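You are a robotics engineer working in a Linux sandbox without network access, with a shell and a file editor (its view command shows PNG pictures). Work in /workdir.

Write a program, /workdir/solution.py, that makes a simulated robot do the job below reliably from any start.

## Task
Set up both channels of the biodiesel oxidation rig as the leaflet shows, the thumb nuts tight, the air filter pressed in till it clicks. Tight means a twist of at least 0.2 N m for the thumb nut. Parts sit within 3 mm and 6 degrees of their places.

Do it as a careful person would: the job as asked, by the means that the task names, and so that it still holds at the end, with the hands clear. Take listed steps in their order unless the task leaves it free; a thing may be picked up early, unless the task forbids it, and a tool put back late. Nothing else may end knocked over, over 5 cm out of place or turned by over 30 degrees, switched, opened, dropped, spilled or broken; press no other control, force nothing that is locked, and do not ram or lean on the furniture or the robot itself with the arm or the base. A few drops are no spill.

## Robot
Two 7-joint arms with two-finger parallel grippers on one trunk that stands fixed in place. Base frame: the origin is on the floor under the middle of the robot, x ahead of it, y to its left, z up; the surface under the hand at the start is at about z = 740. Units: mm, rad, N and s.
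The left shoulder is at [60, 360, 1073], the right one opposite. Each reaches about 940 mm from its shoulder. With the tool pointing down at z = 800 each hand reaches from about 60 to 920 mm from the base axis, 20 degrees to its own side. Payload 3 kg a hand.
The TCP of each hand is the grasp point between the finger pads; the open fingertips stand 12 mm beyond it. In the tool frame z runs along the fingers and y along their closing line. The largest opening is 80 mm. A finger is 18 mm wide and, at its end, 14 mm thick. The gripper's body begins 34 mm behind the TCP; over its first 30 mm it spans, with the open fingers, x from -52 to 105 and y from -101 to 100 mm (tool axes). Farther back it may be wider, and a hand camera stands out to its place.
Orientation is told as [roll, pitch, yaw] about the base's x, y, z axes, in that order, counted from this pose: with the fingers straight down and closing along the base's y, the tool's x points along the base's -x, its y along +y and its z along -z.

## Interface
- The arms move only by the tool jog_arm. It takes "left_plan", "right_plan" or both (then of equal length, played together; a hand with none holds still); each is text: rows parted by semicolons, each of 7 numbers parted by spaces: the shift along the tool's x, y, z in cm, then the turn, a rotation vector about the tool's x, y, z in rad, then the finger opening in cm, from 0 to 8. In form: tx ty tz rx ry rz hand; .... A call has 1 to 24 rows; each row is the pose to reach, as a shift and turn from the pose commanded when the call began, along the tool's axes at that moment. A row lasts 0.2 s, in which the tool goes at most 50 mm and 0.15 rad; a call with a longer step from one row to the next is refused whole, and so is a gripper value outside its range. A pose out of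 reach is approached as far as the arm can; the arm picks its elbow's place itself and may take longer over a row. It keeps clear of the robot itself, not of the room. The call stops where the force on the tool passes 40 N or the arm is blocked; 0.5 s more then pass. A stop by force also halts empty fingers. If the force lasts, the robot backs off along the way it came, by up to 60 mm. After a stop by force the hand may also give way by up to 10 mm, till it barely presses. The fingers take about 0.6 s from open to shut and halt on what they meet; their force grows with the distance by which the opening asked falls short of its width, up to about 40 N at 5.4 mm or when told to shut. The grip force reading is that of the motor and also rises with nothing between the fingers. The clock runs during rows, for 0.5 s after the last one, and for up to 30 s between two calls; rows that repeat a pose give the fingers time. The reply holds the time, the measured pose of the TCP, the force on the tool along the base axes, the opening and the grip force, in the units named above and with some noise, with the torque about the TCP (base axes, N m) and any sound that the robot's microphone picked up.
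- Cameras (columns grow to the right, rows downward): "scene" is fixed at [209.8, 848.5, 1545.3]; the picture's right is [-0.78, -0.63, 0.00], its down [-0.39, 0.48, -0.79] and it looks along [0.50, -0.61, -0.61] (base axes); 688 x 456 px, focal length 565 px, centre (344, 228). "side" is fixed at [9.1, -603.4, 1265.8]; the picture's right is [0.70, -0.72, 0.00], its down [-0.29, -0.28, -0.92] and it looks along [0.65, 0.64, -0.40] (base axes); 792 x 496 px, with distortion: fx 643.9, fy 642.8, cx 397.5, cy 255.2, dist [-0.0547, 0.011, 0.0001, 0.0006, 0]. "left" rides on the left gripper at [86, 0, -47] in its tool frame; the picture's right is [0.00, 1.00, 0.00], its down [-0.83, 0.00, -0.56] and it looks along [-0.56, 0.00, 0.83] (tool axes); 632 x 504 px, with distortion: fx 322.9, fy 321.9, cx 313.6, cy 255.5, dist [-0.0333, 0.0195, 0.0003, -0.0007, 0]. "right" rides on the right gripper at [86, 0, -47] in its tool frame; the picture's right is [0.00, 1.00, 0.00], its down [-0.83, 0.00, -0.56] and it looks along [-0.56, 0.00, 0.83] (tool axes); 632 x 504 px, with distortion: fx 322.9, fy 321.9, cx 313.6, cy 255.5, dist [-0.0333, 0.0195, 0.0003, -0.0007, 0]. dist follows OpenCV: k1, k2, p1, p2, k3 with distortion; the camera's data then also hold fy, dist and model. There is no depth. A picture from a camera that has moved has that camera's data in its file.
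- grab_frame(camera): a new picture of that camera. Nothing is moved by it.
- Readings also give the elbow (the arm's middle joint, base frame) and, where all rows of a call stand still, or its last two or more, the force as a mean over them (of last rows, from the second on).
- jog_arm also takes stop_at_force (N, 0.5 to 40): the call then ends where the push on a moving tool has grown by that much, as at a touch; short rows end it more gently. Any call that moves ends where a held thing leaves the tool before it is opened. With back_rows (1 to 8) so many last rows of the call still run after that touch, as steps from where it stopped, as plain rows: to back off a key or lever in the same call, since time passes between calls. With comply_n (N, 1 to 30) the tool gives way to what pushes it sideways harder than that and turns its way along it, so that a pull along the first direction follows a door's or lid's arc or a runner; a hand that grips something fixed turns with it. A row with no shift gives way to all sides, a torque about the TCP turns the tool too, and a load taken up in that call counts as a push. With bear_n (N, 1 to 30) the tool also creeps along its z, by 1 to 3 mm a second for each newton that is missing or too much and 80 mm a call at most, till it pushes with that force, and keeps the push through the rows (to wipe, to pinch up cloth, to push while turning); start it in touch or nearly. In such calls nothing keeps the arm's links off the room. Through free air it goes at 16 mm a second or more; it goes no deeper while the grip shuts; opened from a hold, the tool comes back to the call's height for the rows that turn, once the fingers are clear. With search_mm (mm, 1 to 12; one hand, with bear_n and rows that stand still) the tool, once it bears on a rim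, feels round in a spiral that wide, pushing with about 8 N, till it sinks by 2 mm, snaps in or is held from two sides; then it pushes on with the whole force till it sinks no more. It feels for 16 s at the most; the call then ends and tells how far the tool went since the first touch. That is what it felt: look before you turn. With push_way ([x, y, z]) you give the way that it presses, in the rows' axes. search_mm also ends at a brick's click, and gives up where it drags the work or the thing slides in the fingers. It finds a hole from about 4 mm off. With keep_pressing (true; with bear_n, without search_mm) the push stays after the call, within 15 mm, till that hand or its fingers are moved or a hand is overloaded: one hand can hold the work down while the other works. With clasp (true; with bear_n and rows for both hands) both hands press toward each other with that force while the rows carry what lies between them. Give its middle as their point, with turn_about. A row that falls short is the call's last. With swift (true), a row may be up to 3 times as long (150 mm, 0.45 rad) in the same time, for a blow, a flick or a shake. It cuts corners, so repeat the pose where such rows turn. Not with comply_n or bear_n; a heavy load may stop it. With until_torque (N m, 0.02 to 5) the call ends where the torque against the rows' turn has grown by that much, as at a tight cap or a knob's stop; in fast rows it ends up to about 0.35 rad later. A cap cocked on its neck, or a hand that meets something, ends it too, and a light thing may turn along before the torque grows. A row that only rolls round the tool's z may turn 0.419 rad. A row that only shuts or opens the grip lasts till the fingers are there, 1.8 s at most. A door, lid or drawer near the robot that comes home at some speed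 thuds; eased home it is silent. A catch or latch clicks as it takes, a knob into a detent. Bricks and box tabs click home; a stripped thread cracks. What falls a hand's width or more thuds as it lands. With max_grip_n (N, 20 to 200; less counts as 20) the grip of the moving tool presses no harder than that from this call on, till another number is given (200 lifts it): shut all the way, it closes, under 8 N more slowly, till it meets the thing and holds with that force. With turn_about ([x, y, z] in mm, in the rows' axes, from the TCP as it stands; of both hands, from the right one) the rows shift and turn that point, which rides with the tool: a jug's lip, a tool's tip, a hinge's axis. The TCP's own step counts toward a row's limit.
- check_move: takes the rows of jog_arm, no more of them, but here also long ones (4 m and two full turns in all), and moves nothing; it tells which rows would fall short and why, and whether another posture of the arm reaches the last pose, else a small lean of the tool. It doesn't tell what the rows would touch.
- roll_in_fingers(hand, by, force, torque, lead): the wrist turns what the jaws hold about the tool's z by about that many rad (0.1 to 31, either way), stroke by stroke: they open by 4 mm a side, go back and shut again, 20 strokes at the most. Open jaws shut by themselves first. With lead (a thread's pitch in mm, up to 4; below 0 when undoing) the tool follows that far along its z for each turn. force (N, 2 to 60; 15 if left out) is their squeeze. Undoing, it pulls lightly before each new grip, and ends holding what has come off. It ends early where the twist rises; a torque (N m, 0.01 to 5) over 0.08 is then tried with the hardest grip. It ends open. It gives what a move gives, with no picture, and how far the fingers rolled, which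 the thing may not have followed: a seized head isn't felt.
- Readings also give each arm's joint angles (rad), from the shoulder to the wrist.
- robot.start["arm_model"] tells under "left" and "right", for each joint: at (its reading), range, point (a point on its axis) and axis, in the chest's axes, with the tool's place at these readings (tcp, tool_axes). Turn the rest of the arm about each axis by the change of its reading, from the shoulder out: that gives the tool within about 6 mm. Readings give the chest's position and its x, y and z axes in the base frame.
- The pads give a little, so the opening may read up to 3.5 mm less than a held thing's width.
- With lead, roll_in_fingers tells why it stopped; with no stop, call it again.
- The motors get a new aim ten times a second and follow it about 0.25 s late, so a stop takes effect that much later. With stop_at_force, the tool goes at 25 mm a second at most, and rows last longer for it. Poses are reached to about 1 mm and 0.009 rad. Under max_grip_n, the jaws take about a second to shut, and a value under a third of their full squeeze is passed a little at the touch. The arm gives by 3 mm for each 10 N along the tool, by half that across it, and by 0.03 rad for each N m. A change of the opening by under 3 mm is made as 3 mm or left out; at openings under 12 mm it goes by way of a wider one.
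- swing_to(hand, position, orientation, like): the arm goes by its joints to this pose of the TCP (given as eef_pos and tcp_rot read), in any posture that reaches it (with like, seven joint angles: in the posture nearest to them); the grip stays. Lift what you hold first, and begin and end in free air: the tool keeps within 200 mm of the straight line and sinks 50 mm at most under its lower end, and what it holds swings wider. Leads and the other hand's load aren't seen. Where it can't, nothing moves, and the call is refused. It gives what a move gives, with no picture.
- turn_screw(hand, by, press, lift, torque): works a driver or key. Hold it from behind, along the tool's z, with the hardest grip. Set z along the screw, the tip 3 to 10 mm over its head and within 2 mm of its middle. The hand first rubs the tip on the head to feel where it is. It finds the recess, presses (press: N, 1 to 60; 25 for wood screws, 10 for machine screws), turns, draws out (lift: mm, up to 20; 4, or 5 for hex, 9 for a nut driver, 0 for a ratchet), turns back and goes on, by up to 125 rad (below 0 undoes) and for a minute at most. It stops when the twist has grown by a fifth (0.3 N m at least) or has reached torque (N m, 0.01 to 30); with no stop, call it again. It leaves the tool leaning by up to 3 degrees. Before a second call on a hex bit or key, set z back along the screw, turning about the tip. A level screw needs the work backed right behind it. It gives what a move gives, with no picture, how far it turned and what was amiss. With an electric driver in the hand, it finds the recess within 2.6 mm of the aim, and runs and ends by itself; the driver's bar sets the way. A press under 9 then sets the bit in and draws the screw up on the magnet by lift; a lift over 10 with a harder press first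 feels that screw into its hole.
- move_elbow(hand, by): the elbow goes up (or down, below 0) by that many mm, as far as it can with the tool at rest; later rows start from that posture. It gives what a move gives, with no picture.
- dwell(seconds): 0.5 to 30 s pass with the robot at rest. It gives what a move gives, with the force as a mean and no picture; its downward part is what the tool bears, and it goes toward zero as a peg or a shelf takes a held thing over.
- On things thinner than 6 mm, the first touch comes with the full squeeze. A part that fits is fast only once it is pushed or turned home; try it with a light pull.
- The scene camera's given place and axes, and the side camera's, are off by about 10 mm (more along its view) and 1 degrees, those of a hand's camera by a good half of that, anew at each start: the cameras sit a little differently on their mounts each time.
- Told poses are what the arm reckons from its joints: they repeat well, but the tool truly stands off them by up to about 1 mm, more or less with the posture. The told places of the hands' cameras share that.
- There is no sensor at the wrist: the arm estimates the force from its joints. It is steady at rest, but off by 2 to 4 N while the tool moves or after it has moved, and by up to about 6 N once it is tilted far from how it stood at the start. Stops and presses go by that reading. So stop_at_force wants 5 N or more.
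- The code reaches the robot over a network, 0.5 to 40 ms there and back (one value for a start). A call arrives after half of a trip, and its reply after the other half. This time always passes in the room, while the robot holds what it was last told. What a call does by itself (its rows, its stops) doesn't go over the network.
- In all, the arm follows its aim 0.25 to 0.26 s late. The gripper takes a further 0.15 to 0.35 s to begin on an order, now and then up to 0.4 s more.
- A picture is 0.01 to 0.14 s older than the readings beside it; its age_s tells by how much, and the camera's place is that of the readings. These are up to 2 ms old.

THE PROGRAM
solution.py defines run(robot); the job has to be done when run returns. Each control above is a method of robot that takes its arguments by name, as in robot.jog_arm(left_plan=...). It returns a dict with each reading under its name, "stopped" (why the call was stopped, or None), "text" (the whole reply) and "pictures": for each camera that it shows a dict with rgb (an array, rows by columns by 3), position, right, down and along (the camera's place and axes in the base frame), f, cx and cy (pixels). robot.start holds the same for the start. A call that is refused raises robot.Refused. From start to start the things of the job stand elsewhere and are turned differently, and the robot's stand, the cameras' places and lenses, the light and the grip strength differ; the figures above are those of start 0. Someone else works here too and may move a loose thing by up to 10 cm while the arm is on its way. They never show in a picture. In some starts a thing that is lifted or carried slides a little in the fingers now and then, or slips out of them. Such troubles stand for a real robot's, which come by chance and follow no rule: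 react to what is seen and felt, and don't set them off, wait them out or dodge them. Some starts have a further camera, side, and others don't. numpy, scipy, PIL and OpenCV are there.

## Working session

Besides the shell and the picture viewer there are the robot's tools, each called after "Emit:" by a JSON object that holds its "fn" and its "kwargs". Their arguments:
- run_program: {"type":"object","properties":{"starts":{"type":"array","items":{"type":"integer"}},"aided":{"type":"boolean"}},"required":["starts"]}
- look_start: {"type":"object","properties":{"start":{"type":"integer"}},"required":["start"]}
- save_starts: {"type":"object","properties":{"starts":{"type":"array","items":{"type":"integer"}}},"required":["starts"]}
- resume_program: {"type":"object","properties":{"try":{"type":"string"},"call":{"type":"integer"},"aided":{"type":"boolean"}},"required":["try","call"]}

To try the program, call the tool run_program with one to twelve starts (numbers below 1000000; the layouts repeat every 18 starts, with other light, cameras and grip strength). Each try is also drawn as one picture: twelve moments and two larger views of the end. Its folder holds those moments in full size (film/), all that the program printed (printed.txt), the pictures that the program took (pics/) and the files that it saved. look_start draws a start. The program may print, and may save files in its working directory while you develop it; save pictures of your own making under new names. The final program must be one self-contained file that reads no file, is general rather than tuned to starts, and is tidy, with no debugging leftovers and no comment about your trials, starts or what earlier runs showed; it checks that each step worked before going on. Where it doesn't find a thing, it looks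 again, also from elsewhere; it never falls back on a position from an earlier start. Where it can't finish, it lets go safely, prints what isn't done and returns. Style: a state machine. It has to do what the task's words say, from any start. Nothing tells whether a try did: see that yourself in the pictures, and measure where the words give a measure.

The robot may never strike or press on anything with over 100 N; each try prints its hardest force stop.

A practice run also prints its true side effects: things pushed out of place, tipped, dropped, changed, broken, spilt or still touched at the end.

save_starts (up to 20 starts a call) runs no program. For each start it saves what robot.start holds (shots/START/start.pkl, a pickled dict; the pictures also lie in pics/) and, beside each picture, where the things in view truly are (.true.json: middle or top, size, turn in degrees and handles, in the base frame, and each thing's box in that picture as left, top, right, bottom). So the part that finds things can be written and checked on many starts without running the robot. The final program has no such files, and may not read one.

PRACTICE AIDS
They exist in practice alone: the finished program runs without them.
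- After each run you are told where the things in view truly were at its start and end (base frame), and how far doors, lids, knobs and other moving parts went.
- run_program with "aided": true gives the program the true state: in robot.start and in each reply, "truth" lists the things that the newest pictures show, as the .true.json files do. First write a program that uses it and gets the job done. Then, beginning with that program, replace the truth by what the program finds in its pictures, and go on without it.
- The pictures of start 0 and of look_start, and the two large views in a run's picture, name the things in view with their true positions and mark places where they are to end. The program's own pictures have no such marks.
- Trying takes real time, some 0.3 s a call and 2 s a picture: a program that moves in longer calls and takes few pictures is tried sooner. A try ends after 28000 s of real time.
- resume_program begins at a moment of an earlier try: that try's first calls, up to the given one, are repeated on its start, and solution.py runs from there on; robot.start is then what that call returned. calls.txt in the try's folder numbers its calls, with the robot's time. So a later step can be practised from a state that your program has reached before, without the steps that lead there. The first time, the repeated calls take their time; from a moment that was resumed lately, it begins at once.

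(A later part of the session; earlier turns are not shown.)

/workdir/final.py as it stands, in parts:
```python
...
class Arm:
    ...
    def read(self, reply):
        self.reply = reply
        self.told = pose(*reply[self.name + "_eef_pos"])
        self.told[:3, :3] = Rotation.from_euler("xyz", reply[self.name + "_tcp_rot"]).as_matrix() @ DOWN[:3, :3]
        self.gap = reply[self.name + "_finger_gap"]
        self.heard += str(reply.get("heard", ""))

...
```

```bash
cd /workdir && python3 tidy.py && wc final.py && python3 -c "import ast;ast.parse(open('final.py').read())" && sed -n 1,420p final.py
```

```text
2071 lines; long: []
 2070 12465 97156 final.py
"""Sets up both channels of the biodiesel oxidation rig, in the leaflet's order.

The hand cameras find the rig, the racks and the parts by laying their known outlines on the pictures'
edges. A state machine (Job) then takes one part after another, carries it over its seat, looks how it
sits in the fingers, lowers it by feel and checks in a new picture that it is home. The filter is pressed
till it clicks and the nuts are turned till they take the twist. A part that has been moved, has slipped
or has fallen over is searched for and taken again.
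"""

from dataclasses import dataclass
from functools import cached_property
from itertools import chain, islice, product

import cv2
import numpy as np
from numpy.linalg import inv
from scipy.optimize import least_squares
from scipy.spatial.transform import Rotation

UP = np.array([0.0, 0.0, 1.0])

# Hue (degrees), its tolerance, and the least and most saturation.
COLOURS = {"red": (0, 12, 0.25, 1.01), "orange": (21, 9, 0.35, 1.01), "yellow": (40, 10, 0.35, 1.01),
           "green": (139, 14, 0.24, 1.01), "glass": (162, 24, 0.045, 0.3), "sky": (202, 10, 0.2, 1.01),
           "blue": (221, 10, 0.33, 1.01)}


# ---------------------------------------------------------------- poses (4 x 4, mm)

def pose(x=0.0, y=0.0, z=0.0, yaw=0.0):
    c, s = np.cos(yaw), np.sin(yaw)
    return np.array([[c, -s, 0, x], [s, c, 0, y], [0, 0, 1, z], [0, 0, 0, 1.0]])


def twist(v):
    """The pose made of a shift and a rotation vector."""
    T = np.eye(4)
    T[:3, 3] = v[:3]
    T[:3, :3] = cv2.Rodrigues(np.array(v[3:], float))[0]
    return T


def untwist(T):
    return np.r_[T[:3, 3], Rotation.from_matrix(T[:3, :3]).as_rotvec()]


def turn(x=0.0, y=0.0, z=0.0):
    return twist([0, 0, 0, x, y, z])


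def apply(T, points):
    return np.asarray(points, float) @ T[:3, :3].T + T[:3, 3]


def unit(v):
    return v / (np.linalg.norm(v, axis=-1, keepdims=True) + 1e-12)


def yaw_of(T):
    return float(np.arctan2(T[1, 0], T[0, 0]))


def lean_of(T):
    return float(np.arccos(np.clip(T[2, 2], -1, 1)))


def wrap(a):
    return (a + np.pi) % (2 * np.pi) - np.pi


# ---------------------------------------------------------------- shapes

class Shape:
    """A rigid thing as a camera sees it: sampled edges, and the solids that hide edges.

    An edge's sign is +1 where its outer side is the brighter one, -1 where it is the
    darker one and 0 where either may be.
    """

    def __init__(self, clear=False):
        self.clear = clear
        self.edges = []
        self.cylinders = []
        self.boxes = []
        self.colour, self.spots, self.depth = None, np.zeros((0, 3)), 0.0

    def paint(self, colour, spots, depth=0.0):
        """Name the shape's colour, and points at which it shows from all sides; a band lies so deep round them."""
        self.colour, self.spots, self.depth = colour, np.array(spots, float), depth

    def add(self, other, T):
        """Take in another shape, set upright at a multiple of a quarter turn."""
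        s = other.samples
        self.edges.append(np.c_[apply(T, s[:, :3]), s[:, 3:6] @ T[:3, :3].T, s[:, 6:9] @ T[:3, :3].T, s[:, 9:]])
        for x, y, z0, z1, r in () if other.clear else other.cylinders:
            self.cylinders.append((*apply(T, (x, y, z0)), z1 + T[2, 3], r))
        for box in other.boxes:
            self.boxes.append(np.sort(apply(T, box.reshape(2, 3)), axis=0).ravel())

    def edge(self, points, along, outward, sign=0, radius=0.0):
        n = len(points)
        self.edges.append(np.c_[points, np.broadcast_to(along, (n, 3)), np.broadcast_to(outward, (n, 3)),
                                np.full(n, radius), np.full(n, sign)])

    def circle(self, x, y, z, r, sign=0, start=0.0, end=2 * np.pi):
        n = int(np.clip((end - start) * r / 2.0, 4 + 2 * (end - start), 48))
        a = start + (np.arange(n) + 0.5) / n * (end - start)
        out = np.c_[np.cos(a), np.sin(a), np.zeros(n)]
        self.edge(r * out + (x, y, z), np.cross(UP, out), out, sign)

    def line(self, a, b, outward=(0, 0, 0), sign=0, radius=0.0):
        a, b = np.array(a, float), np.array(b, float)
        n = int(np.clip(np.linalg.norm(b - a) / 2.0, 3, 22))
        self.edge(a + np.outer((np.arange(n) + 0.5) / n, b - a), unit(b - a), outward, sign, radius)

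    def rod(self, a, b, r, sign=0):
        """The two outlines of a round bar."""
        self.line(a, b, sign=sign, radius=r)
        self.line(a, b, sign=sign, radius=-r)

    def cylinder(self, x, y, z0, z1, r, ends=(True, True), sign=0):
        margin = min(1.5, (z1 - z0) / 4)
        self.rod((x, y, z0 + margin), (x, y, z1 - margin), r, sign)
        for z, seen in zip((z0, z1), ends):
            if seen:
                self.circle(x, y, z, r)
        self.cylinders.append((x, y, z0, z1, r))

    def box(self, lo, hi, inset=2.0, foot=True):
        lo, hi = np.array(lo, float), np.array(hi, float)
        for axis in range(3):
            u, v = (axis + 1) % 3, (axis + 2) % 3
            for cu in (lo, hi):
                for cv in (lo, hi):
                    a, b = np.zeros(3), np.zeros(3)
                    a[u] = b[u] = cu[u]
                    a[v] = b[v] = cv[v]
                    a[axis], b[axis] = lo[axis] + inset, hi[axis] - inset
                    if foot or max(a[2], b[2]) > lo[2]:
                        self.line(a, b)
        self.boxes.append(np.r_[lo, hi])

    def done(self):
        self.samples = np.vstack(self.edges) if self.edges else np.zeros((0, 11))
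        self.cylinders = np.array(self.cylinders, float).reshape(-1, 5)
        self.boxes = np.array(self.boxes, float).reshape(-1, 6)
        x, y, z0, z1, r = self.cylinders.T
        corners = np.vstack([self.samples[:, :3], self.boxes.reshape(-1, 3),
                             np.c_[x - r, y - r, z0], np.c_[x + r, y + r, z1]])
        self.lo, self.hi = corners.min(0), corners.max(0)
        self.bounds = np.r_[self.lo, self.hi][None]
        self.girth = min(self.hi[:2] - self.lo[:2]) / 2
        self.middle, self.radius = (self.lo + self.hi) / 2, np.linalg.norm(self.hi - self.lo) / 2
        return self

    @cached_property
    def skin(self):
        """Points a few mm apart on the solids' surfaces."""
        def marks(a, b, step=5.0):
            return np.linspace(a, b, int(np.ceil((b - a) / step)) + 1)

        points = []
        for box in self.boxes:
            p = np.stack(np.meshgrid(*map(marks, box[:3], box[3:])), -1).reshape(-1, 3)
            points.append(p[((p == box[:3]) | (p == box[3:])).any(1)])
        for x, y, z0, z1, r in self.cylinders:
            for radius, z in [(r, z) for z in marks(z0, z1, 8)] + [(q, z1) for q in marks(0, r, 7)[:-1]]:
                a = marks(0, 2 * np.pi, 3.5 / max(radius, 2))[1:]
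                points.append(np.c_[x + radius * np.cos(a), y + radius * np.sin(a), np.full(len(a), z)])
        return np.vstack(points)

    def outline(self, eye):
        """Edge points, their directions and their outer sides, seen from eye."""
        s = self.samples
        side = unit(np.cross(s[:, 3:6], s[:, :3] - eye))
        radius = s[:, 9:10]
        outward = np.where(radius != 0, side * np.sign(radius), s[:, 6:9])
        return s[:, :3] + side * radius, s[:, 3:6], outward

    def contains(self, points):
        x, y, z0, z1, r = self.cylinders.T[:, :, None]
        in_cylinders = (np.hypot(points[:, 0] - x, points[:, 1] - y) < r) & (points[:, 2] > z0) & (points[:, 2] < z1)
        in_boxes = ((points > self.boxes[:, None, :3]) & (points < self.boxes[:, None, 3:])).all(-1)
        return in_cylinders.any(0) | in_boxes.any(0)

    def hides(self, points, eye, grow):
        """Which points this shape, grown by so much, hides from eye."""
        d = eye - points
        d = np.where(np.abs(d) < 1e-9, 1e-9, d)

        def crossed(lo, hi):
            t0, t1 = (lo - grow - points) / d, (hi + grow - points) / d
            near, far = np.minimum(t0, t1).max(-1), np.maximum(t0, t1).min(-1)
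            return (near < far) & (far > 0) & (near < 1)

        hidden = crossed(self.lo, self.hi)
        if not hidden.any():
            return hidden
        points, d = points[hidden], d[hidden]
        x, y, z0, z1, r = self.cylinders.T[:, :, None]
        px, py = points[:, 0] - x, points[:, 1] - y
        a = d[:, 0] ** 2 + d[:, 1] ** 2
        b = px * d[:, 0] + py * d[:, 1]
        disc = b * b - a * (px * px + py * py - (r + grow) ** 2)
        root = np.sqrt(np.maximum(disc, 0))
        t0, t1 = (z0 - grow - points[:, 2]) / d[:, 2], (z1 + grow - points[:, 2]) / d[:, 2]
        near = np.maximum((-b - root) / a, np.minimum(t0, t1))
        far = np.minimum((-b + root) / a, np.maximum(t0, t1))
        hidden[hidden] = (((disc > 0) & (near < far) & (far > 0) & (near < 1)).any(0)
                          | crossed(self.boxes[:, None, :3], self.boxes[:, None, 3:]).any(0))
        return hidden


class Body:
    """A shape at a pose."""

    def __init__(self, shape, T):
        self.shape, self.T = shape, T

    @property
    def middle(self):
        return self.T[:3, :3] @ self.shape.middle + self.T[:3, 3]


def finger_shape(gap):
    """The gripper in its tool frame, as far as it hides things."""
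    s = Shape()
    for side in (-1, 1):
        for x, y0, y1, z0, z1 in ((10, -1, 16, -9, 13), (11, 4, 22, -20, -5), (12, 2, 28, -40, -16)):
            ys = sorted((side * (gap / 2 + y0), side * (gap / 2 + y1)))
            s.boxes.append((-x, ys[0], z0, x, ys[1], z1))
    s.boxes.append((-20, -101, -100, 20, 101, -34))
    return s.done()


# ---------------------------------------------------------------- pictures

class View:
    """A picture, with the pose that its camera had and the hand as it stood in the camera's frame."""

    def __init__(self, picture, T, hand):
        self.picture, self.T, self.hand = picture, T, hand
        self.rgb = np.asarray(picture["rgb"])
        self.image = cv2.GaussianBlur(self.rgb.astype(np.float32), (0, 0), 0.6)
        self.f = np.array([picture["f"], picture.get("fy", picture["f"])], float)
        self.c = np.array([picture["cx"], picture["cy"]], float)
        self.dist = np.array(picture.get("dist", np.zeros(5)), float)
        self.size = np.array(self.rgb.shape[1::-1])
        self.fields, self.masks = {}, {}

    @property
    def eye(self):
        return self.T[:3, 3]

    def lens(self, q):
        """Pixels of points that are given in the camera's frame."""
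        z = np.maximum(q[..., 2], 1.0)
        x, y = np.clip(q[..., 0] / z, -2, 2), np.clip(q[..., 1] / z, -2, 2)
        k1, k2, p1, p2, k3 = self.dist
        r = x * x + y * y
        s = 1 + r * (k1 + r * (k2 + r * k3))
        return np.stack([x * s + 2 * p1 * x * y + p2 * (r + 2 * x * x),
                         y * s + p1 * (r + 2 * y * y) + 2 * p2 * x * y], -1) * self.f + self.c

    def project(self, points):
        return self.lens(apply(inv(self.T), points))

    def inside(self, pixels, margin=4):
        return ((pixels > margin) & (pixels < self.size - 1 - margin)).all(-1)

    def sample(self, pixels, image=None):
        image = self.image if image is None else image
        pixels = np.asarray(pixels, np.float32)
        flat = pixels.reshape(-1, 2)
        rows = -(-len(flat) // 512)
        flat = np.resize(flat, (rows, 512, 2))
        out = cv2.remap(image, flat, None, cv2.INTER_LINEAR, borderMode=cv2.BORDER_REPLICATE)
        count = int(np.prod(pixels.shape[:-1]))
        return out.reshape((-1,) + image.shape[2:])[:count].reshape(pixels.shape[:-1] + image.shape[2:])

    def sees(self, points, scene, own=None, through_glass=True):
        """Which points lie in the picture with nothing of the scene in front of them."""
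        seen = self.inside(self.project(points)) & ((points - self.eye) @ self.T[:3, 2] > 15)
        if not seen.any():
            return seen
        hand = Body(self.hand.shape, self.T @ self.hand.T)
        screens = [(hand, 0.7)] + [(b, -0.35) for b in scene if b is not own] + ([(own, -0.25)] if own else [])
        middles = np.array([body.middle for body, _ in screens]) - self.eye
        along = np.maximum(unit(points[seen] - self.eye) @ middles.T, 0).max(0)
        misses = np.sqrt(np.maximum((middles ** 2).sum(1) - along ** 2, 0))
        for (body, grow), miss in zip(screens, misses):
            if miss < body.shape.radius and not (body.shape.clear and through_glass) and seen.any():
                back = inv(body.T)
                seen[seen] = ~body.shape.hides(apply(back, points[seen]), apply(back, self.eye), grow)
        return seen

    def edges_of(self, body, scene):
        """The body's visible edge samples: numbers, points (its own frame), pixels, normals."""
        points, along, outward = body.shape.outline(apply(inv(body.T), self.eye))
        index = np.flatnonzero(self.sees(apply(body.T, points), scene, body))
        points, along, outward = points[index], along[index], outward[index]
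        M = inv(self.T) @ body.T
        pixels = self.lens(apply(M, points))
        step = self.lens(apply(M, points + 0.2 * along)) - pixels
        normals = unit(step)[:, ::-1] * (1, -1)
        side = ((self.lens(apply(M, points + 0.2 * outward)) - pixels) * normals).sum(1)
        normals[side < 0] *= -1
        scale = 0.2 * self.f[0] / np.maximum(apply(M, points)[:, 2], 1)
        keep = np.linalg.norm(step, axis=1) > 0.25 * scale
        return index[keep], points[keep], pixels[keep], normals[keep]

    def field(self, scale):
        """Edges of about that many pixels' width, as strength times (cos, sin) of twice their direction."""
        if scale not in self.fields:
            image = cv2.GaussianBlur(self.image, (0, 0), 0.75 * scale)
            gx, gy = (cv2.Sobel(image, cv2.CV_32F, *d) * scale / 5 for d in ((1, 0), (0, 1)))
            light = 3 * (image.mean(2) + 20)
            doubled = np.dstack([(gx * gx - gy * gy).sum(2), 2 * (gx * gy).sum(2)]) / light[..., None]
            strength = np.linalg.norm(doubled, axis=2, keepdims=True)
            self.fields[scale] = doubled / (strength + 0.12)
        return self.fields[scale]

    def mask(self, colour):
        """Where the picture has this colour, once the grey of the room is made neutral."""
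        if not self.masks:
            image = cv2.GaussianBlur(self.image, (0, 0), 0.9)
            pixels, cast = image[::4, ::4].reshape(-1, 3), np.ones(3)
            for tolerance in (0.3, 0.1, 0.06):
                q = pixels / cast
                grey = pixels[(np.ptp(q, axis=1) < tolerance * q.max(1)) & (q.max(1) > 50) & (q.max(1) < 235)]
                if len(grey):
                    cast = np.median(grey / grey.mean(1, keepdims=True), axis=0)
            hue, sat, value = cv2.split(cv2.cvtColor((image / cast).astype(np.float32), cv2.COLOR_RGB2HSV))
            for name, (middle, width, least, most) in COLOURS.items():
                near = np.abs((hue - middle + 180) % 360 - 180) < width
                self.masks[name] = near & (sat > least) & (sat < most) & (value > 25)
            around = cv2.resize(cv2.medianBlur(value[::4, ::4].clip(0, 255).astype(np.uint8), 51), tuple(self.size))
            self.masks["black"] = (value < 0.78 * around) & (sat * value < 22)
        return self.masks[colour].astype(np.float32)

    def contrast(self, pixels, normals, signs, offsets):
        """Strength of an edge across each normal, at each of the offsets along it."""
        along = normals[:, None, ::-1] * (1, -1)
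        line = pixels[:, None] + normals[:, None] * offsets[None, :, None]
        across = 0.75 * normals[:, None]
        outer = sum(self.sample(line + across + k * along) for k in (-1.2, 0, 1.2)) / 3
        inner = sum(self.sample(line - across + k * along) for k in (-1.2, 0, 1.2)) / 3
        step = outer - inner
        strength = np.linalg.norm(step, axis=2) / np.sqrt(3 * ((outer + inner).mean(2) / 2 + 20))
        return np.where(step.sum(2) * signs[:, None] < 0, 0.15 * strength, strength)

    def nearest_edges(self, pixels, normals, signs, reach):
        """For each sample the offset of the likeliest edge within reach, and a weight for it."""
        offsets = np.arange(-reach - 0.5, reach + 0.75, 0.5)
        g = self.contrast(pixels, normals, signs, offsets)
        peak = (g[:, 1:-1] >= g[:, :-2]) & (g[:, 1:-1] > g[:, 2:])
        nearness = np.exp(-0.5 * (offsets[1:-1] / (0.8 * reach)) ** 2)
        score = np.where(peak, np.sqrt(np.minimum(g[:, 1:-1], 3.0)), 0) * nearness
        k = score.argmax(1) + 1
        rows = np.arange(len(k))
        a, b, c = g[rows, k - 1], g[rows, k], g[rows, k + 1]
        found = offsets[k] + 0.25 * (a - c) / np.minimum(a - 2 * b + c, -1e-6)
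        weight = np.clip((b - 0.22) / 0.6, 0, 1) * (score.max(1) > 0)
        return np.where(weight > 0, found, 0), weight


# ---------------------------------------------------------------- fitting shapes to pictures

class Unknown:
    """A pose that a fit may change, with the spread (mm, rad) of its first guess on each axis.

    It moves bodies and views. The axes are those of the body's or the camera's own frame,
    or of the frame given in it; a spread of zero holds an axis fixed.
    """

    def __init__(self, movers, spread, frame=None):
        self.movers = list(movers)
        self.spread = np.array(spread, float)
        self.frame = np.eye(4) if frame is None else frame
        self.value = np.zeros(6)

    def change(self, step):
        self.value += step
        D = self.frame @ twist(step) @ inv(self.frame)
        for mover in self.movers:
            mover.T = mover.T @ D


def fit(views, bodies, unknowns, scene, reaches=(6, 4, 2.5, 2, 1.5, 1.5)):
    """Change the unknowns till the bodies' edges lie on the pictures' edges.

    Returns for each body the share of its visible edge samples that met an edge, and their number.
    """
    n = 6 * len(unknowns)
    spread = np.concatenate([u.spread for u in unknowns]) if unknowns else np.zeros(0)
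    free = spread > 0
    nudges = [twist(d) for d in np.diag([0.01] * 3 + [1e-4] * 3)]
    for reach in reaches:
        rows, gaps, weights = [], [], []
        met, seen = np.zeros(len(bodies)), np.zeros(len(bodies))
        for view in views:
            for b, body in enumerate(bodies):
                index, points, pixels, normals = view.edges_of(body, scene)
                if not len(index):
                    continue
                gap, weight = view.nearest_edges(pixels, normals, body.shape.samples[index, 10], reach)
                met[b] += ((np.abs(gap) < 1.1) * np.minimum(3 * weight, 1)).sum()
                seen[b] += len(index)
                M = inv(view.T) @ body.T
                J = np.zeros((len(index), n))
                for k, u in enumerate(unknowns):
                    moves_view = any(m is view for m in u.movers)
                    if moves_view or any(m is body for m in u.movers):
                        for axis in np.flatnonzero(u.spread):
                            D = u.frame @ nudges[axis] @ inv(u.frame)
                            moved = view.lens(apply(inv(D) @ M if moves_view else M @ D, points))
                            J[:, 6 * k + axis] = ((moved - pixels) * normals).sum(1) / (0.01 if axis < 3 else 1e-4)
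                rows.append(J[:, free])
                gaps.append(gap)
                weights.append(weight)
```

```bash
cd /workdir && sed -n 420,950p final.py
```

```text
                weights.append(weight)
        if not rows or not free.any():
            break
        J, gap, weight = np.vstack(rows), np.concatenate(gaps), np.concatenate(weights)
        value = np.concatenate([u.value for u in unknowns])[free]
        prior = 6.0 / spread[free] ** 2
        step = np.zeros(free.sum())
        for scale in (reach, 0.5 * reach, 0.35 * reach, 0.35 * reach):
            w = weight / (1 + ((gap - J @ step) / scale) ** 2) ** 1.5
            step = np.linalg.solve((J * w[:, None]).T @ J + np.diag(prior), J.T @ (w * gap) - prior * value)
        full = np.zeros(n)
        full[free] = step
        for k, u in enumerate(unknowns):
            u.change(full[6 * k:6 * k + 6])
    return met / np.maximum(seen, 1), seen


# ---------------------------------------------------------------- the rig and its parts
# Sizes in mm. The rig's origin is on the bench between the wells, x to the back, y to channel A.
# A part's origin is on its main axis at its lowest point.

DECK = 55.0
WELL_Y, POST_Y, RING_Y, PORT_X, PORT_Y = 42.0, 77.0, 117.0, 50.0, 35.0
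AIR_X, PROBE_X = 50.0, -38.0
RACK_TOP = 42.0
OUTER_LEG = {"bridge": 28.0}    # how far the legs are off the origin, where none is on it


def rig_shape():
    s = Shape()
    s.boxes.append((-60, -153, 0, 70, 153, DECK))
    s.line((-60, -72, DECK), (-60, 72, DECK))
    s.line((70, -72, DECK), (70, 72, DECK), (1, 0, 0), 1)
    s.circle(AIR_X, 0, DECK, 3.0, 1)
    s.circle(PROBE_X, 0, DECK, 2.3, 1)
    for side in (1, -1):
        s.line((-56, side * 76, DECK - 0.6), (66, side * 76, DECK - 0.6), (0, side, 0), 1)
        s.circle(0, side * WELL_Y, DECK, 20.4, 1)
        s.circle(0, side * RING_Y, DECK + 7, 25.6, -1)
        s.circle(0, side * RING_Y, DECK + 8, 30, 1)
        s.circle(0, side * RING_Y, DECK, 30, 1)
        s.circle(0, side * RING_Y, DECK, 25.6, -1)
        for a in np.linspace(0, 2 * np.pi, 40, endpoint=False):
            s.cylinders.append((27.8 * np.cos(a), side * RING_Y + 27.8 * np.sin(a), DECK, DECK + 7.5, 2.4))
        s.cylinder(0, side * POST_Y, DECK, 125, 6.5, (False, True))
        s.cylinder(0, side * POST_Y, 125, 151.2, 4, (False, False))
        s.circle(0, side * POST_Y, 152.3, 3.1)
        s.cylinder(PORT_X, side * PORT_Y, DECK, 123.4, 4.9, (False, False))
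        s.cylinder(PORT_X, side * PORT_Y, 123.4, 141.4, 7.4)
        s.circle(PORT_X, side * PORT_Y, 140.8, 3.2, 1)
    s.paint("black", [(x, y, DECK) for x in (-10, 10) for y in (-WELL_Y, WELL_Y)])
    return s.done()


def sleeve_shape():
    s = Shape()
    s.cylinder(0, 0, 1, 46, 20, (True, False))
    s.cylinder(0, 0, 46, 58, 23)
    s.circle(0, 0, 58, 17.5)
    return s.done()


def glass_shape(r, height):
    s = Shape(clear=True)
    s.cylinder(0, 0, 0.4, height - 0.3, r - 0.15)
    s.circle(0, 0, height - 0.3, r - 2)
    s.circle(0, 0, height - 16, r + 0.2)
    s.circle(0, 0, height - 13, r + 0.2)
    s.paint("glass", [(0, 0, z) for z in np.linspace(0.4, 0.9, 8) * height])
    return s.done()


def plate(s, r, ear, ear_r, z0, z1):
    """A drop-shaped plate whose ear lies on the x axis."""
    a = np.arccos((r - ear_r) / ear)
    for z in (z0, z1):
        s.circle(0, 0, z, r, start=a, end=2 * np.pi - a)
        s.circle(ear, 0, z, ear_r, start=-a, end=a)
        s.circle(ear, 0, z, 4.4)
        for side in (1, -1):
            n = np.array([np.cos(a), side * np.sin(a), 0])
            s.line(n * r + (0, 0, z), n * ear_r + (ear, 0, z), n)
    for t in np.linspace(0, 1, 9):
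        s.cylinders.append((t * ear, 0, z0, z1, r + t * (ear_r - r)))


def cover_shape():
    s = Shape()
    plate(s, 26.85, 40, 8.85, 7, 15)
    s.circle(-9, 0, 15, 6.3, 1)
    s.cylinder(12, 0, 15, 23, 6.4)
    s.circle(12, 0, 22.6, 3.25, 1)
    s.cylinder(0, 0, 0, 7, 21, (True, False))
    s.circle(-9, 0, 0, 6.3, 1)
    s.circle(12, 0, 0, 3.25, 1)
    s.paint("blue", [(x, y, 15) for x, y in ((-21, 0), (-8, 17), (-8, -17), (10, 16), (10, -16), (28, 6), (28, -6))])
    return s.done()


def head_shape():
    s = Shape()
    plate(s, 18.85, 35, 8.85, 7, 15)
    s.circle(7, 0, 15, 3.35, 1)
    s.circle(-7, 0, 15, 3.35, 1)
    s.cylinder(0, 0, 0, 7, 12, (True, False))
    s.circle(7, 0, 0, 3.35, 1)
    s.circle(-7, 0, 0, 3.35, 1)
    s.paint("red", [(x, y, 15) for x, y in ((-14, 0), (0, 12), (0, -12), (14, 8), (14, -8), (24, 0))])
    return s.done()


def nut_shape():
    s = Shape()
    s.cylinder(0, 0, 4, 14, 13)
    s.cylinder(0, 0, 0, 4, 8, (True, False))
    s.circle(0, 0, 14, 4, 1)
    s.circle(0, 0, 0, 4, 1)
    s.paint("black", [(x, y, 11) for x, y in ((7, 0), (-7, 0), (0, 7), (0, -7))])
    return s.done()


def lance_shape():
    """The long leg on the z axis, the short one 50 mm along x."""
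    s = Shape()
    s.cylinder(0, 0, 0, 105, 2.9, (True, False))
    s.cylinder(50, 0, 93, 105, 2.9, (True, False))
    for x in (0, 50):
        s.cylinder(x, 0, 105, 111.5, 4.85)
        s.cylinder(x, 0, 111.5, 130, 2.9, (False, False))
    s.box((14, -5.8, 132.6), (36, 5.8, 146.8))
    s.boxes += [(-2, -2.9, 130, 13, 2.9, 142), (37, -2.9, 130, 52, 2.9, 142)]
    s.paint("green", [(x, 0, 140) for x in (19, 25, 31)] + [(0, 0, 108), (50, 0, 108)])
    return s.done()


def bridge_shape():
    s = Shape()
    for x in (-28, 28):
        s.cylinder(x, 0, 0, 14, 3, (True, False))
        s.cylinder(x, 0, 14, 20, 4.85)
        s.cylinder(x, 0, 20, 39, 2.8, (False, False))
    s.box((-11.7, -5.8, 41.5), (11.7, 5.8, 55.6))
    s.boxes += [(-30, -2.8, 39, -13, 2.8, 51), (13, -2.8, 39, 30, 2.8, 51)]
    s.paint("yellow", [(x, 0, 48.5) for x in (-7, 0, 7)] + [(-28, 0, 17), (28, 0, 17)])
    return s.done()


def electrode_shape():
    s = Shape()
    s.cylinder(0, 0, 0, 58, 5.9, (True, False))
    s.cylinder(0, 0, 58, 82.5, 8.9)
    s.circle(0, 0, 84, 7.5)
    s.paint("black", [(0, 0, z) for z in (42, 50, 58, 66)])
    return s.done()


def probe_shape():
    s = Shape()
    s.cylinder(0, 0, 0.5, 36, 1.9, (True, False))
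    s.cylinder(0, 0, 36, 64.5, 7)
    s.circle(0, 0, 66, 5.5)
    s.paint("orange", [(0, 0, z) for z in (42, 51, 60)])
    return s.done()


def filter_shape():
    s = Shape()
    s.cylinder(0, 0, 1.5, 12, 2.8, (True, False))
    s.cylinder(0, 0, 12.5, 56, 11)
    s.circle(0, 0, 26, 11)
    s.circle(0, 0, 44, 11)
    s.circle(0, 0, 58, 9)
    s.paint("sky", [(0, 0, z) for z in (29, 33, 37, 41)], 11)
    return s.done()


def rack_shape(depth, width):
    s = Shape()
    s.box((-depth / 2, -width / 2, 0), (depth / 2, width / 2, RACK_TOP), foot=False)
    return s.done()


SHAPES = {"rig": rig_shape(), "sleeve": sleeve_shape(), "tube": glass_shape(16, 120),
          "cup": glass_shape(25, 70), "cover": cover_shape(), "head": head_shape(), "nut": nut_shape(),
          "lance": lance_shape(), "bridge": bridge_shape(), "electrode": electrode_shape(),
          "probe": probe_shape(), "filter": filter_shape(),
          "glass rack": rack_shape(76, 204), "electrode rack": rack_shape(80, 210)}

# What each rack holds, and where in its own frame.
SLOTS = {"glass rack": [("lance", pose(-23.5, -83.5, 5) @ turn(y=0.022)),
                        ("lance", pose(-23.5, -41.5, 5) @ turn(y=0.022)),
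                        ("tube", pose(-1, 5.5, 6)), ("tube", pose(-1, 65.5, 6))],
         "electrode rack": [("bridge", pose(30, 55, 28, np.pi / 2)), ("bridge", pose(30, -45, 28, np.pi / 2)),
                            ("electrode", pose(-20, 85, 6)), ("electrode", pose(-20, 35, 6)),
                            ("probe", pose(-20, -20, 6)), ("filter", pose(-20, -75, 30))]}


def full_rack(name):
    """A rack with all that it holds, in the colour of its first two parts."""
    s = Shape()
    s.add(SHAPES[name], np.eye(4))
    for kind, slot in SLOTS[name]:
        s.add(SHAPES[kind], slot)
    first = [(SHAPES[kind], slot) for kind, slot in SLOTS[name][:2]]
    s.paint(first[0][0].colour, np.vstack([apply(slot, shape.spots) for shape, slot in first]))
    return s.done()


# ---------------------------------------------------------------- searching pictures for a shape

def grid(half, step, heights=(0.0,)):
    line = np.arange(-np.ceil(half / step), np.ceil(half / step) + 1) * step
    return np.stack(np.meshgrid(line, line, heights), -1).reshape(-1, 3)


def shifted_pixels(view, points, shifts):
    """Where the points show for each of the small shifts."""
    pixels = view.project(points)
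    slopes = np.stack([view.project(points + d) - view.project(points - d) for d in 5 * np.eye(3)]) / 10
    return (pixels.ravel() + shifts @ slopes.reshape(3, -1)).reshape(len(shifts), -1, 2)


def colour_match(views, body, scene, shifts=np.zeros((1, 3))):
    """For each shift of the body, the share of its spots that have its colour."""
    if body.shape.colour is None:
        return np.ones(len(shifts))
    total, count = np.zeros(len(shifts)), 0
    for view in views:
        towards = unit(apply(inv(body.T), view.eye) * (1, 1, 0))
        spots = apply(body.T, body.shape.spots + body.shape.depth * towards)
        spots = spots[view.sees(spots, [b for b in scene if b is not body], through_glass=body.shape.colour != "glass")]
        if len(spots):
            total += view.sample(shifted_pixels(view, spots, shifts), view.mask(body.shape.colour)).sum(1)
            count += len(spots)
    return total / max(count, 1)


def edge_match(views, body, scene, shifts, step):
    """For each shift of the body, how well its edges lie along the pictures' edges."""
    total, count = np.zeros(len(shifts)), 0
    for view in views:
        _, points, _, normals = view.edges_of(body, scene)
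        if len(points) < 10:
            continue
        some = np.linspace(0, len(points) - 1, min(len(points), 90)).astype(int)
        points, (nx, ny) = apply(body.T, points[some]), normals[some].T
        scale = 0.5 * step * view.f[0] / np.linalg.norm(points.mean(0) - view.eye)
        field = view.field(float(np.clip(2 ** np.round(np.log2(scale)), 1, 4)))
        found = view.sample(shifted_pixels(view, points, shifts), field)
        total += found.reshape(len(shifts), -1) @ np.c_[nx * nx - ny * ny, 2 * nx * ny].ravel()
        count += len(points)
    return total / max(count, 50)


def has_colour(views, shape, place, turns, shifts):
    """Whether the shape's colour shows anywhere round this place."""
    if shape.colour is None:
        return True
    middles = np.unique([apply(T, shape.spots.mean(0)).round() for T in turns[::7]], axis=0)
    spots = (place + middles[:, None] + shifts).reshape(-1, 3)
    for view in views:
        pixels = view.project(spots)
        pixels = pixels[view.inside(pixels)]
        if len(pixels) and view.sample(pixels, view.mask(shape.colour)).sum() > 1.5:
            return True
    return False


def guesses(views, shape, scene, places, turns, shifts, step):
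    """The two best shifts of each turn at each place, as (score, pose), the best first."""
    found = []
    for place in places:
        for T in turns if has_colour(views, shape, place, turns, shifts) else ():
            body = Body(shape, pose(*place) @ T)
            colour = colour_match(views, body, scene, shifts)
            some = shifts[colour > 0.3]
            if len(some):
                score = edge_match(views, body, scene, some, step) * np.minimum(0.4 + colour[colour > 0.3], 1)
                for _ in range(2):
                    best = some[score.argmax()]
                    found.append((score.max(), pose(*best) @ body.T))
                    score[np.linalg.norm(some - best, axis=1) < 20] = 0
    return sorted(found, key=lambda guess: -guess[0])


def is_among(T, poses, by_turn):
    return any(np.linalg.norm((T - other)[:3, 3]) < 8 and np.linalg.norm((T - other)[:3, :3]) < by_turn
               for other in poses)


def seek(views, shape, scene, places, turns, half, step, spread, count=1, heights=(0.0,), allowed=None):
    """Up to count bodies of this shape, each within half of one of the places, with their fits' shares."""
    tried, found = [], []
    for score, T in guesses(views, shape, scene, places, turns, grid(half, step, heights), step):
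        if len(tried) >= 2 * count + 1 or score < 0.08:
            break
        body = Body(shape, T)
        if is_among(T, tried, 0.6) or (allowed and not allowed(body)):
            continue
        tried.append(T)
        (share,), (seen,) = fit(views, [body], [Unknown([body], spread)], scene, (2 * step, 1.5 * step, 3, 2, 1.5))
        if seen > 25 and colour_match(views, body, scene)[0] > 0.3:
            found.append((share, body))
    best = []
    for share, body in sorted(found, key=lambda pair: -pair[0]):
        if all(np.linalg.norm((body.T - other.T)[:2, 3]) > 24 for _, other in best):
            best.append((share, body))
    return best[:count]


def refit(view, body, scene, shifts, spread, pivot):
    """Move a body that is nearly in its place onto the picture's edges. Returns the share that meets them."""
    shift = shifts[edge_match([view], body, scene, shifts, 1.5).argmax()]
    frame = room_axes(body, pivot)
    body.T = pose(*shift) @ body.T
    (share,), (seen,) = fit([view], [body], [Unknown([body], spread, frame)], scene, (3, 2.5, 2, 2, 1.5))
    return share if seen > 25 else 0.0


def resting_turns(shape, up):
    """Poses on a level at height 0, all round the vertical, in which this direction of the shape points up."""
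    R = np.eye(4)
    R[:3, :3] = Rotation.align_vectors([UP], [unit(np.array(up, float))])[0].as_matrix()
    R = R @ pose(*-(shape.spots.mean(0) if shape.colour else shape.middle))
    reach = np.linalg.norm(apply(R, shape.skin)[:, :2], axis=1).max()
    yaws = np.linspace(0, 2 * np.pi, int(np.clip(0.8 * reach, 24, 60)), endpoint=False)
    return [pose(z=-apply(R, shape.skin)[:, 2].min(), yaw=yaw) @ R for yaw in yaws]


def room_axes(body, point):
    """The room's axes at this point, in the body's frame."""
    return inv(body.T) @ pose(*point)


def seek_fallen(views, shape, scene, places, ups, allowed):
    """Bodies of this shape that lie with one of these directions up, with their fits' shares."""
    def is_fair(body):
        return allowed(body) and sum(len(view.edges_of(body, scene)[0]) for view in views) > 160

    step = 5 if shape.radius > 25 else 3
    guessed = [guess for up in ups
               for guess in guesses(views, shape, scene, places, resting_turns(shape, up), grid(28, 4), step)]
    tried, found = [], []
    for _, T in sorted(guessed, key=lambda guess: -guess[0])[:1500]:
        body = Body(shape, T)
        if len(tried) >= 50 or is_among(T, tried, 0.3) or not is_fair(body):
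            continue
        tried.append(T)
        free = Unknown([body], (4, 4, 1.5, 0.06, 0.06, 0.15), room_axes(body, body.middle))
        (share,), _ = fit(views, [body], [free], scene, (1.8 * step, 1.4 * step, step, 3, 2, 1.5))
        if colour_match(views, body, scene)[0] > 0.3 and is_fair(body):
            found.append((share, body))
    return found


def evidence(views, body, scene):
    """How strongly the views speak for a body: the more of it they show, the more its fit counts."""
    (share,), (seen,) = fit(views, [body], [], scene, (1.5,))
    return (share - 0.2) * np.sqrt(seen) * min(0.4 + colour_match(views, body, scene)[0], 1)


# ---------------------------------------------------------------- the arms

DOWN = np.diag([-1.0, 1.0, -1.0, 1.0])
MOUNT = pose(85.8, 0, -47.4) @ turn(y=-0.59733) @ turn(z=np.pi / 2)
WIDE_OPEN = 80.0
ARM_LENGTH = 719.0
WRIST_TURN = 2.78    # to either side; further than that the elbow has to swing out
ARM_PLAY = (0.5, 0.5, 0.5, 0.0015, 0.0015, 0.0015)
BENCH = 740.0


def tool_pose(position, yaw=0.0, pitch=0.0):
    return pose(*position, yaw) @ turn(y=pitch) @ DOWN


def heading(tool):
    """The tool's turn about the vertical, once its tilt is taken out."""
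    return float(np.arctan2(-tool[0, 1] - tool[1, 0], tool[1, 1] - tool[0, 0]))


def wrist_of(tool):
    return tool[:3, 3] - 207 * tool[:3, 2]


def raised(T, by):
    return pose(z=by) @ T


def facing(spot, distance, yaw, pitch=0.0):
    """The tool's pose in which its camera looks at the spot from that distance."""
    camera = tool_pose((0, 0, 0), yaw, pitch) @ MOUNT
    return tool_pose(spot - camera[:3, 3] - distance * camera[:3, 2], yaw, pitch)


def camera_pose(picture):
    T = np.eye(4)
    T[:3, :3] = Rotation.from_matrix(np.array([picture[k] for k in ("right", "down", "along")], float).T).as_matrix()
    T[:3, 3] = picture["position"]
    return T


class Slipped(Exception):
    """What the fingers held has left them."""


class Blocked(Exception):
    """A move through free air has met something."""


class Arm:
    """One arm with its camera.

    The robot's own poses are called told. All others are in the room's frame, which the
    pictures define: frame takes told poses there, and local does so near the newest picture.
    """

    def __init__(self, robot, name):
        start = robot.start
        self.robot, self.name = robot, name
        self.side = 1 if name == "left" else -1
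        self.shoulder = np.add(start["arm_model"][name]["point"][0], start["chest position"])
        self.mount, self.frame, self.local = MOUNT.copy(), np.eye(4), np.eye(4)
        self.offsets, self.covariance = np.zeros(6), np.diag([1.5, 1.5, 0.3, 0.7, 0.7, 0.7]) ** 2
        self.opening = WIDE_OPEN
        self.load = None    # the width of what the fingers should hold
        self.heard = ""
        self.read(start)
        self.reconcile(start["pictures"][name])
        self.aim, self.doubt = self.tool_of(start["pictures"][name]), 0.1

    def read(self, reply):
        self.reply = reply
        self.told = pose(*reply[self.name + "_eef_pos"])
        self.told[:3, :3] = Rotation.from_euler("xyz", reply[self.name + "_tcp_rot"]).as_matrix() @ DOWN[:3, :3]
        self.gap = reply[self.name + "_finger_gap"]
        self.heard += str(reply.get("heard", ""))

    @property
    def tool(self):
        return self.local @ self.told

    @property
    def goal(self):
        return self.local @ self.aim

    def reconcile(self, picture):
        """Learn how the tool's told place is off the one that follows from the camera's.

        One part of that offset is fixed in the base's frame, the other one turns with the tool.
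        """
        tool = camera_pose(picture) @ inv(MOUNT)
        J = np.c_[np.eye(3), tool[:3, :3]]
        gain = self.covariance @ J.T @ inv(J @ self.covariance @ J.T + 0.15 ** 2 * np.eye(3))
        self.offsets += gain @ np.clip(self.reply[self.name + "_eef_pos"] - tool[:3, 3] - J @ self.offsets, -4, 4)
        self.covariance -= gain @ J @ self.covariance

    def tool_of(self, picture):
        """The tool's told pose when this picture was taken."""
        return pose(*self.offsets[:3]) @ camera_pose(picture) @ inv(MOUNT) @ pose(*self.offsets[3:])

    def view_of(self, picture):
        return View(picture, self.frame @ self.tool_of(picture) @ self.mount,
                    Body(finger_shape(self.gap), inv(self.mount)))

    def look(self):
        picture = self.robot.grab_frame(camera=self.name)["pictures"][self.name]
        self.reconcile(picture)
        self.told = self.tool_of(picture)
        return self.view_of(picture)

    def trust(self, view):
        """Steer by the place that a fit has given to this view."""
        self.local = view.T @ inv(self.tool_of(view.picture) @ self.mount)

    def azimuth(self, point):
        return float(np.arctan2(point[1] - self.shoulder[1], point[0] - self.shoulder[0]))

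    def easy_heading(self, tool):
        """The heading that puts the wrist in the middle of its turn, for this place and tilt."""
        azimuth = self.azimuth(wrist_of(tool))
        sideways = tool[:2, 2] @ (np.sin(azimuth), -np.cos(azimuth))
        return azimuth - 0.765 * self.side + 1.15 * sideways ** 3

    def winding(self, tool):
        """The tool's heading, counted on the wrist's own turn."""
        middle = self.easy_heading(tool)
        return middle + wrap(heading(tool) - middle)

    def spare_reach(self, tool, most_turn=WRIST_TURN):
        """How many mm the arm has to spare at this pose; below 0 it falls short."""
        if abs(self.winding(tool) - self.easy_heading(tool)) > most_turn:
            return -100.0
        to_wrist = wrist_of(tool) - self.shoulder
        along = to_wrist @ tool[:3, 2]
        return ARM_LENGTH - np.hypot(np.sqrt(to_wrist @ to_wrist - along ** 2) - 88, along)

    def reaches(self, point):
        return self.spare_reach(tool_pose(point, self.azimuth(point))) > 10

    def way(self, A, B, step=45.0):
        """Poses from A to B, which turn the way round that the wrist can go."""
        yaws = self.winding(A), self.winding(B)
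        a, b = (np.r_[untwist(T @ DOWN @ pose(yaw=-yaw)), yaw] for T, yaw in zip((A, B), yaws))
        n = int(np.ceil(max(np.linalg.norm((b - a)[:3]) / step, np.linalg.norm((b - a)[3:]) / 0.135, 1)))
        return [twist(v[:6]) @ pose(yaw=v[6]) @ DOWN for v in np.linspace(a, b, n + 1)[1:]]

    def play(self, poses, **options):
        """Run through the poses. Returns why the robot stopped short, or None."""
        rows = [inv(self.local) @ T for T in poses]
        while rows:
            steps = [untwist(inv(self.aim) @ T) for T in rows[:24]]
            count = next((k for k, s in enumerate(steps) if k and np.linalg.norm(s[3:]) > 2.9), len(steps))
            plan = "; ".join(" ".join("%.5f" % v for v in (*s[:3] / 10, *s[3:], self.opening / 10))
                             for s in steps[:count])
            self.read(self.robot.jog_arm(**{self.name + "_plan": plan}, **options))
            self.aim, rows, stopped = rows[count - 1], rows[count:], self.reply["stopped"]
            if stopped or "bear_n" in options:
                self.resync()
            if self.load is not None and self.gap < max(self.load - 8, self.load / 2):
                raise Slipped
            if stopped:
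                return stopped
        return None

    def resync(self):
        """After a call that chose its own end, the commanded pose is about the measured one."""
        self.aim, self.doubt = self.told.copy(), 1.0

    def settle(self):
        """At rest in free air the measured pose tells what is commanded."""
```

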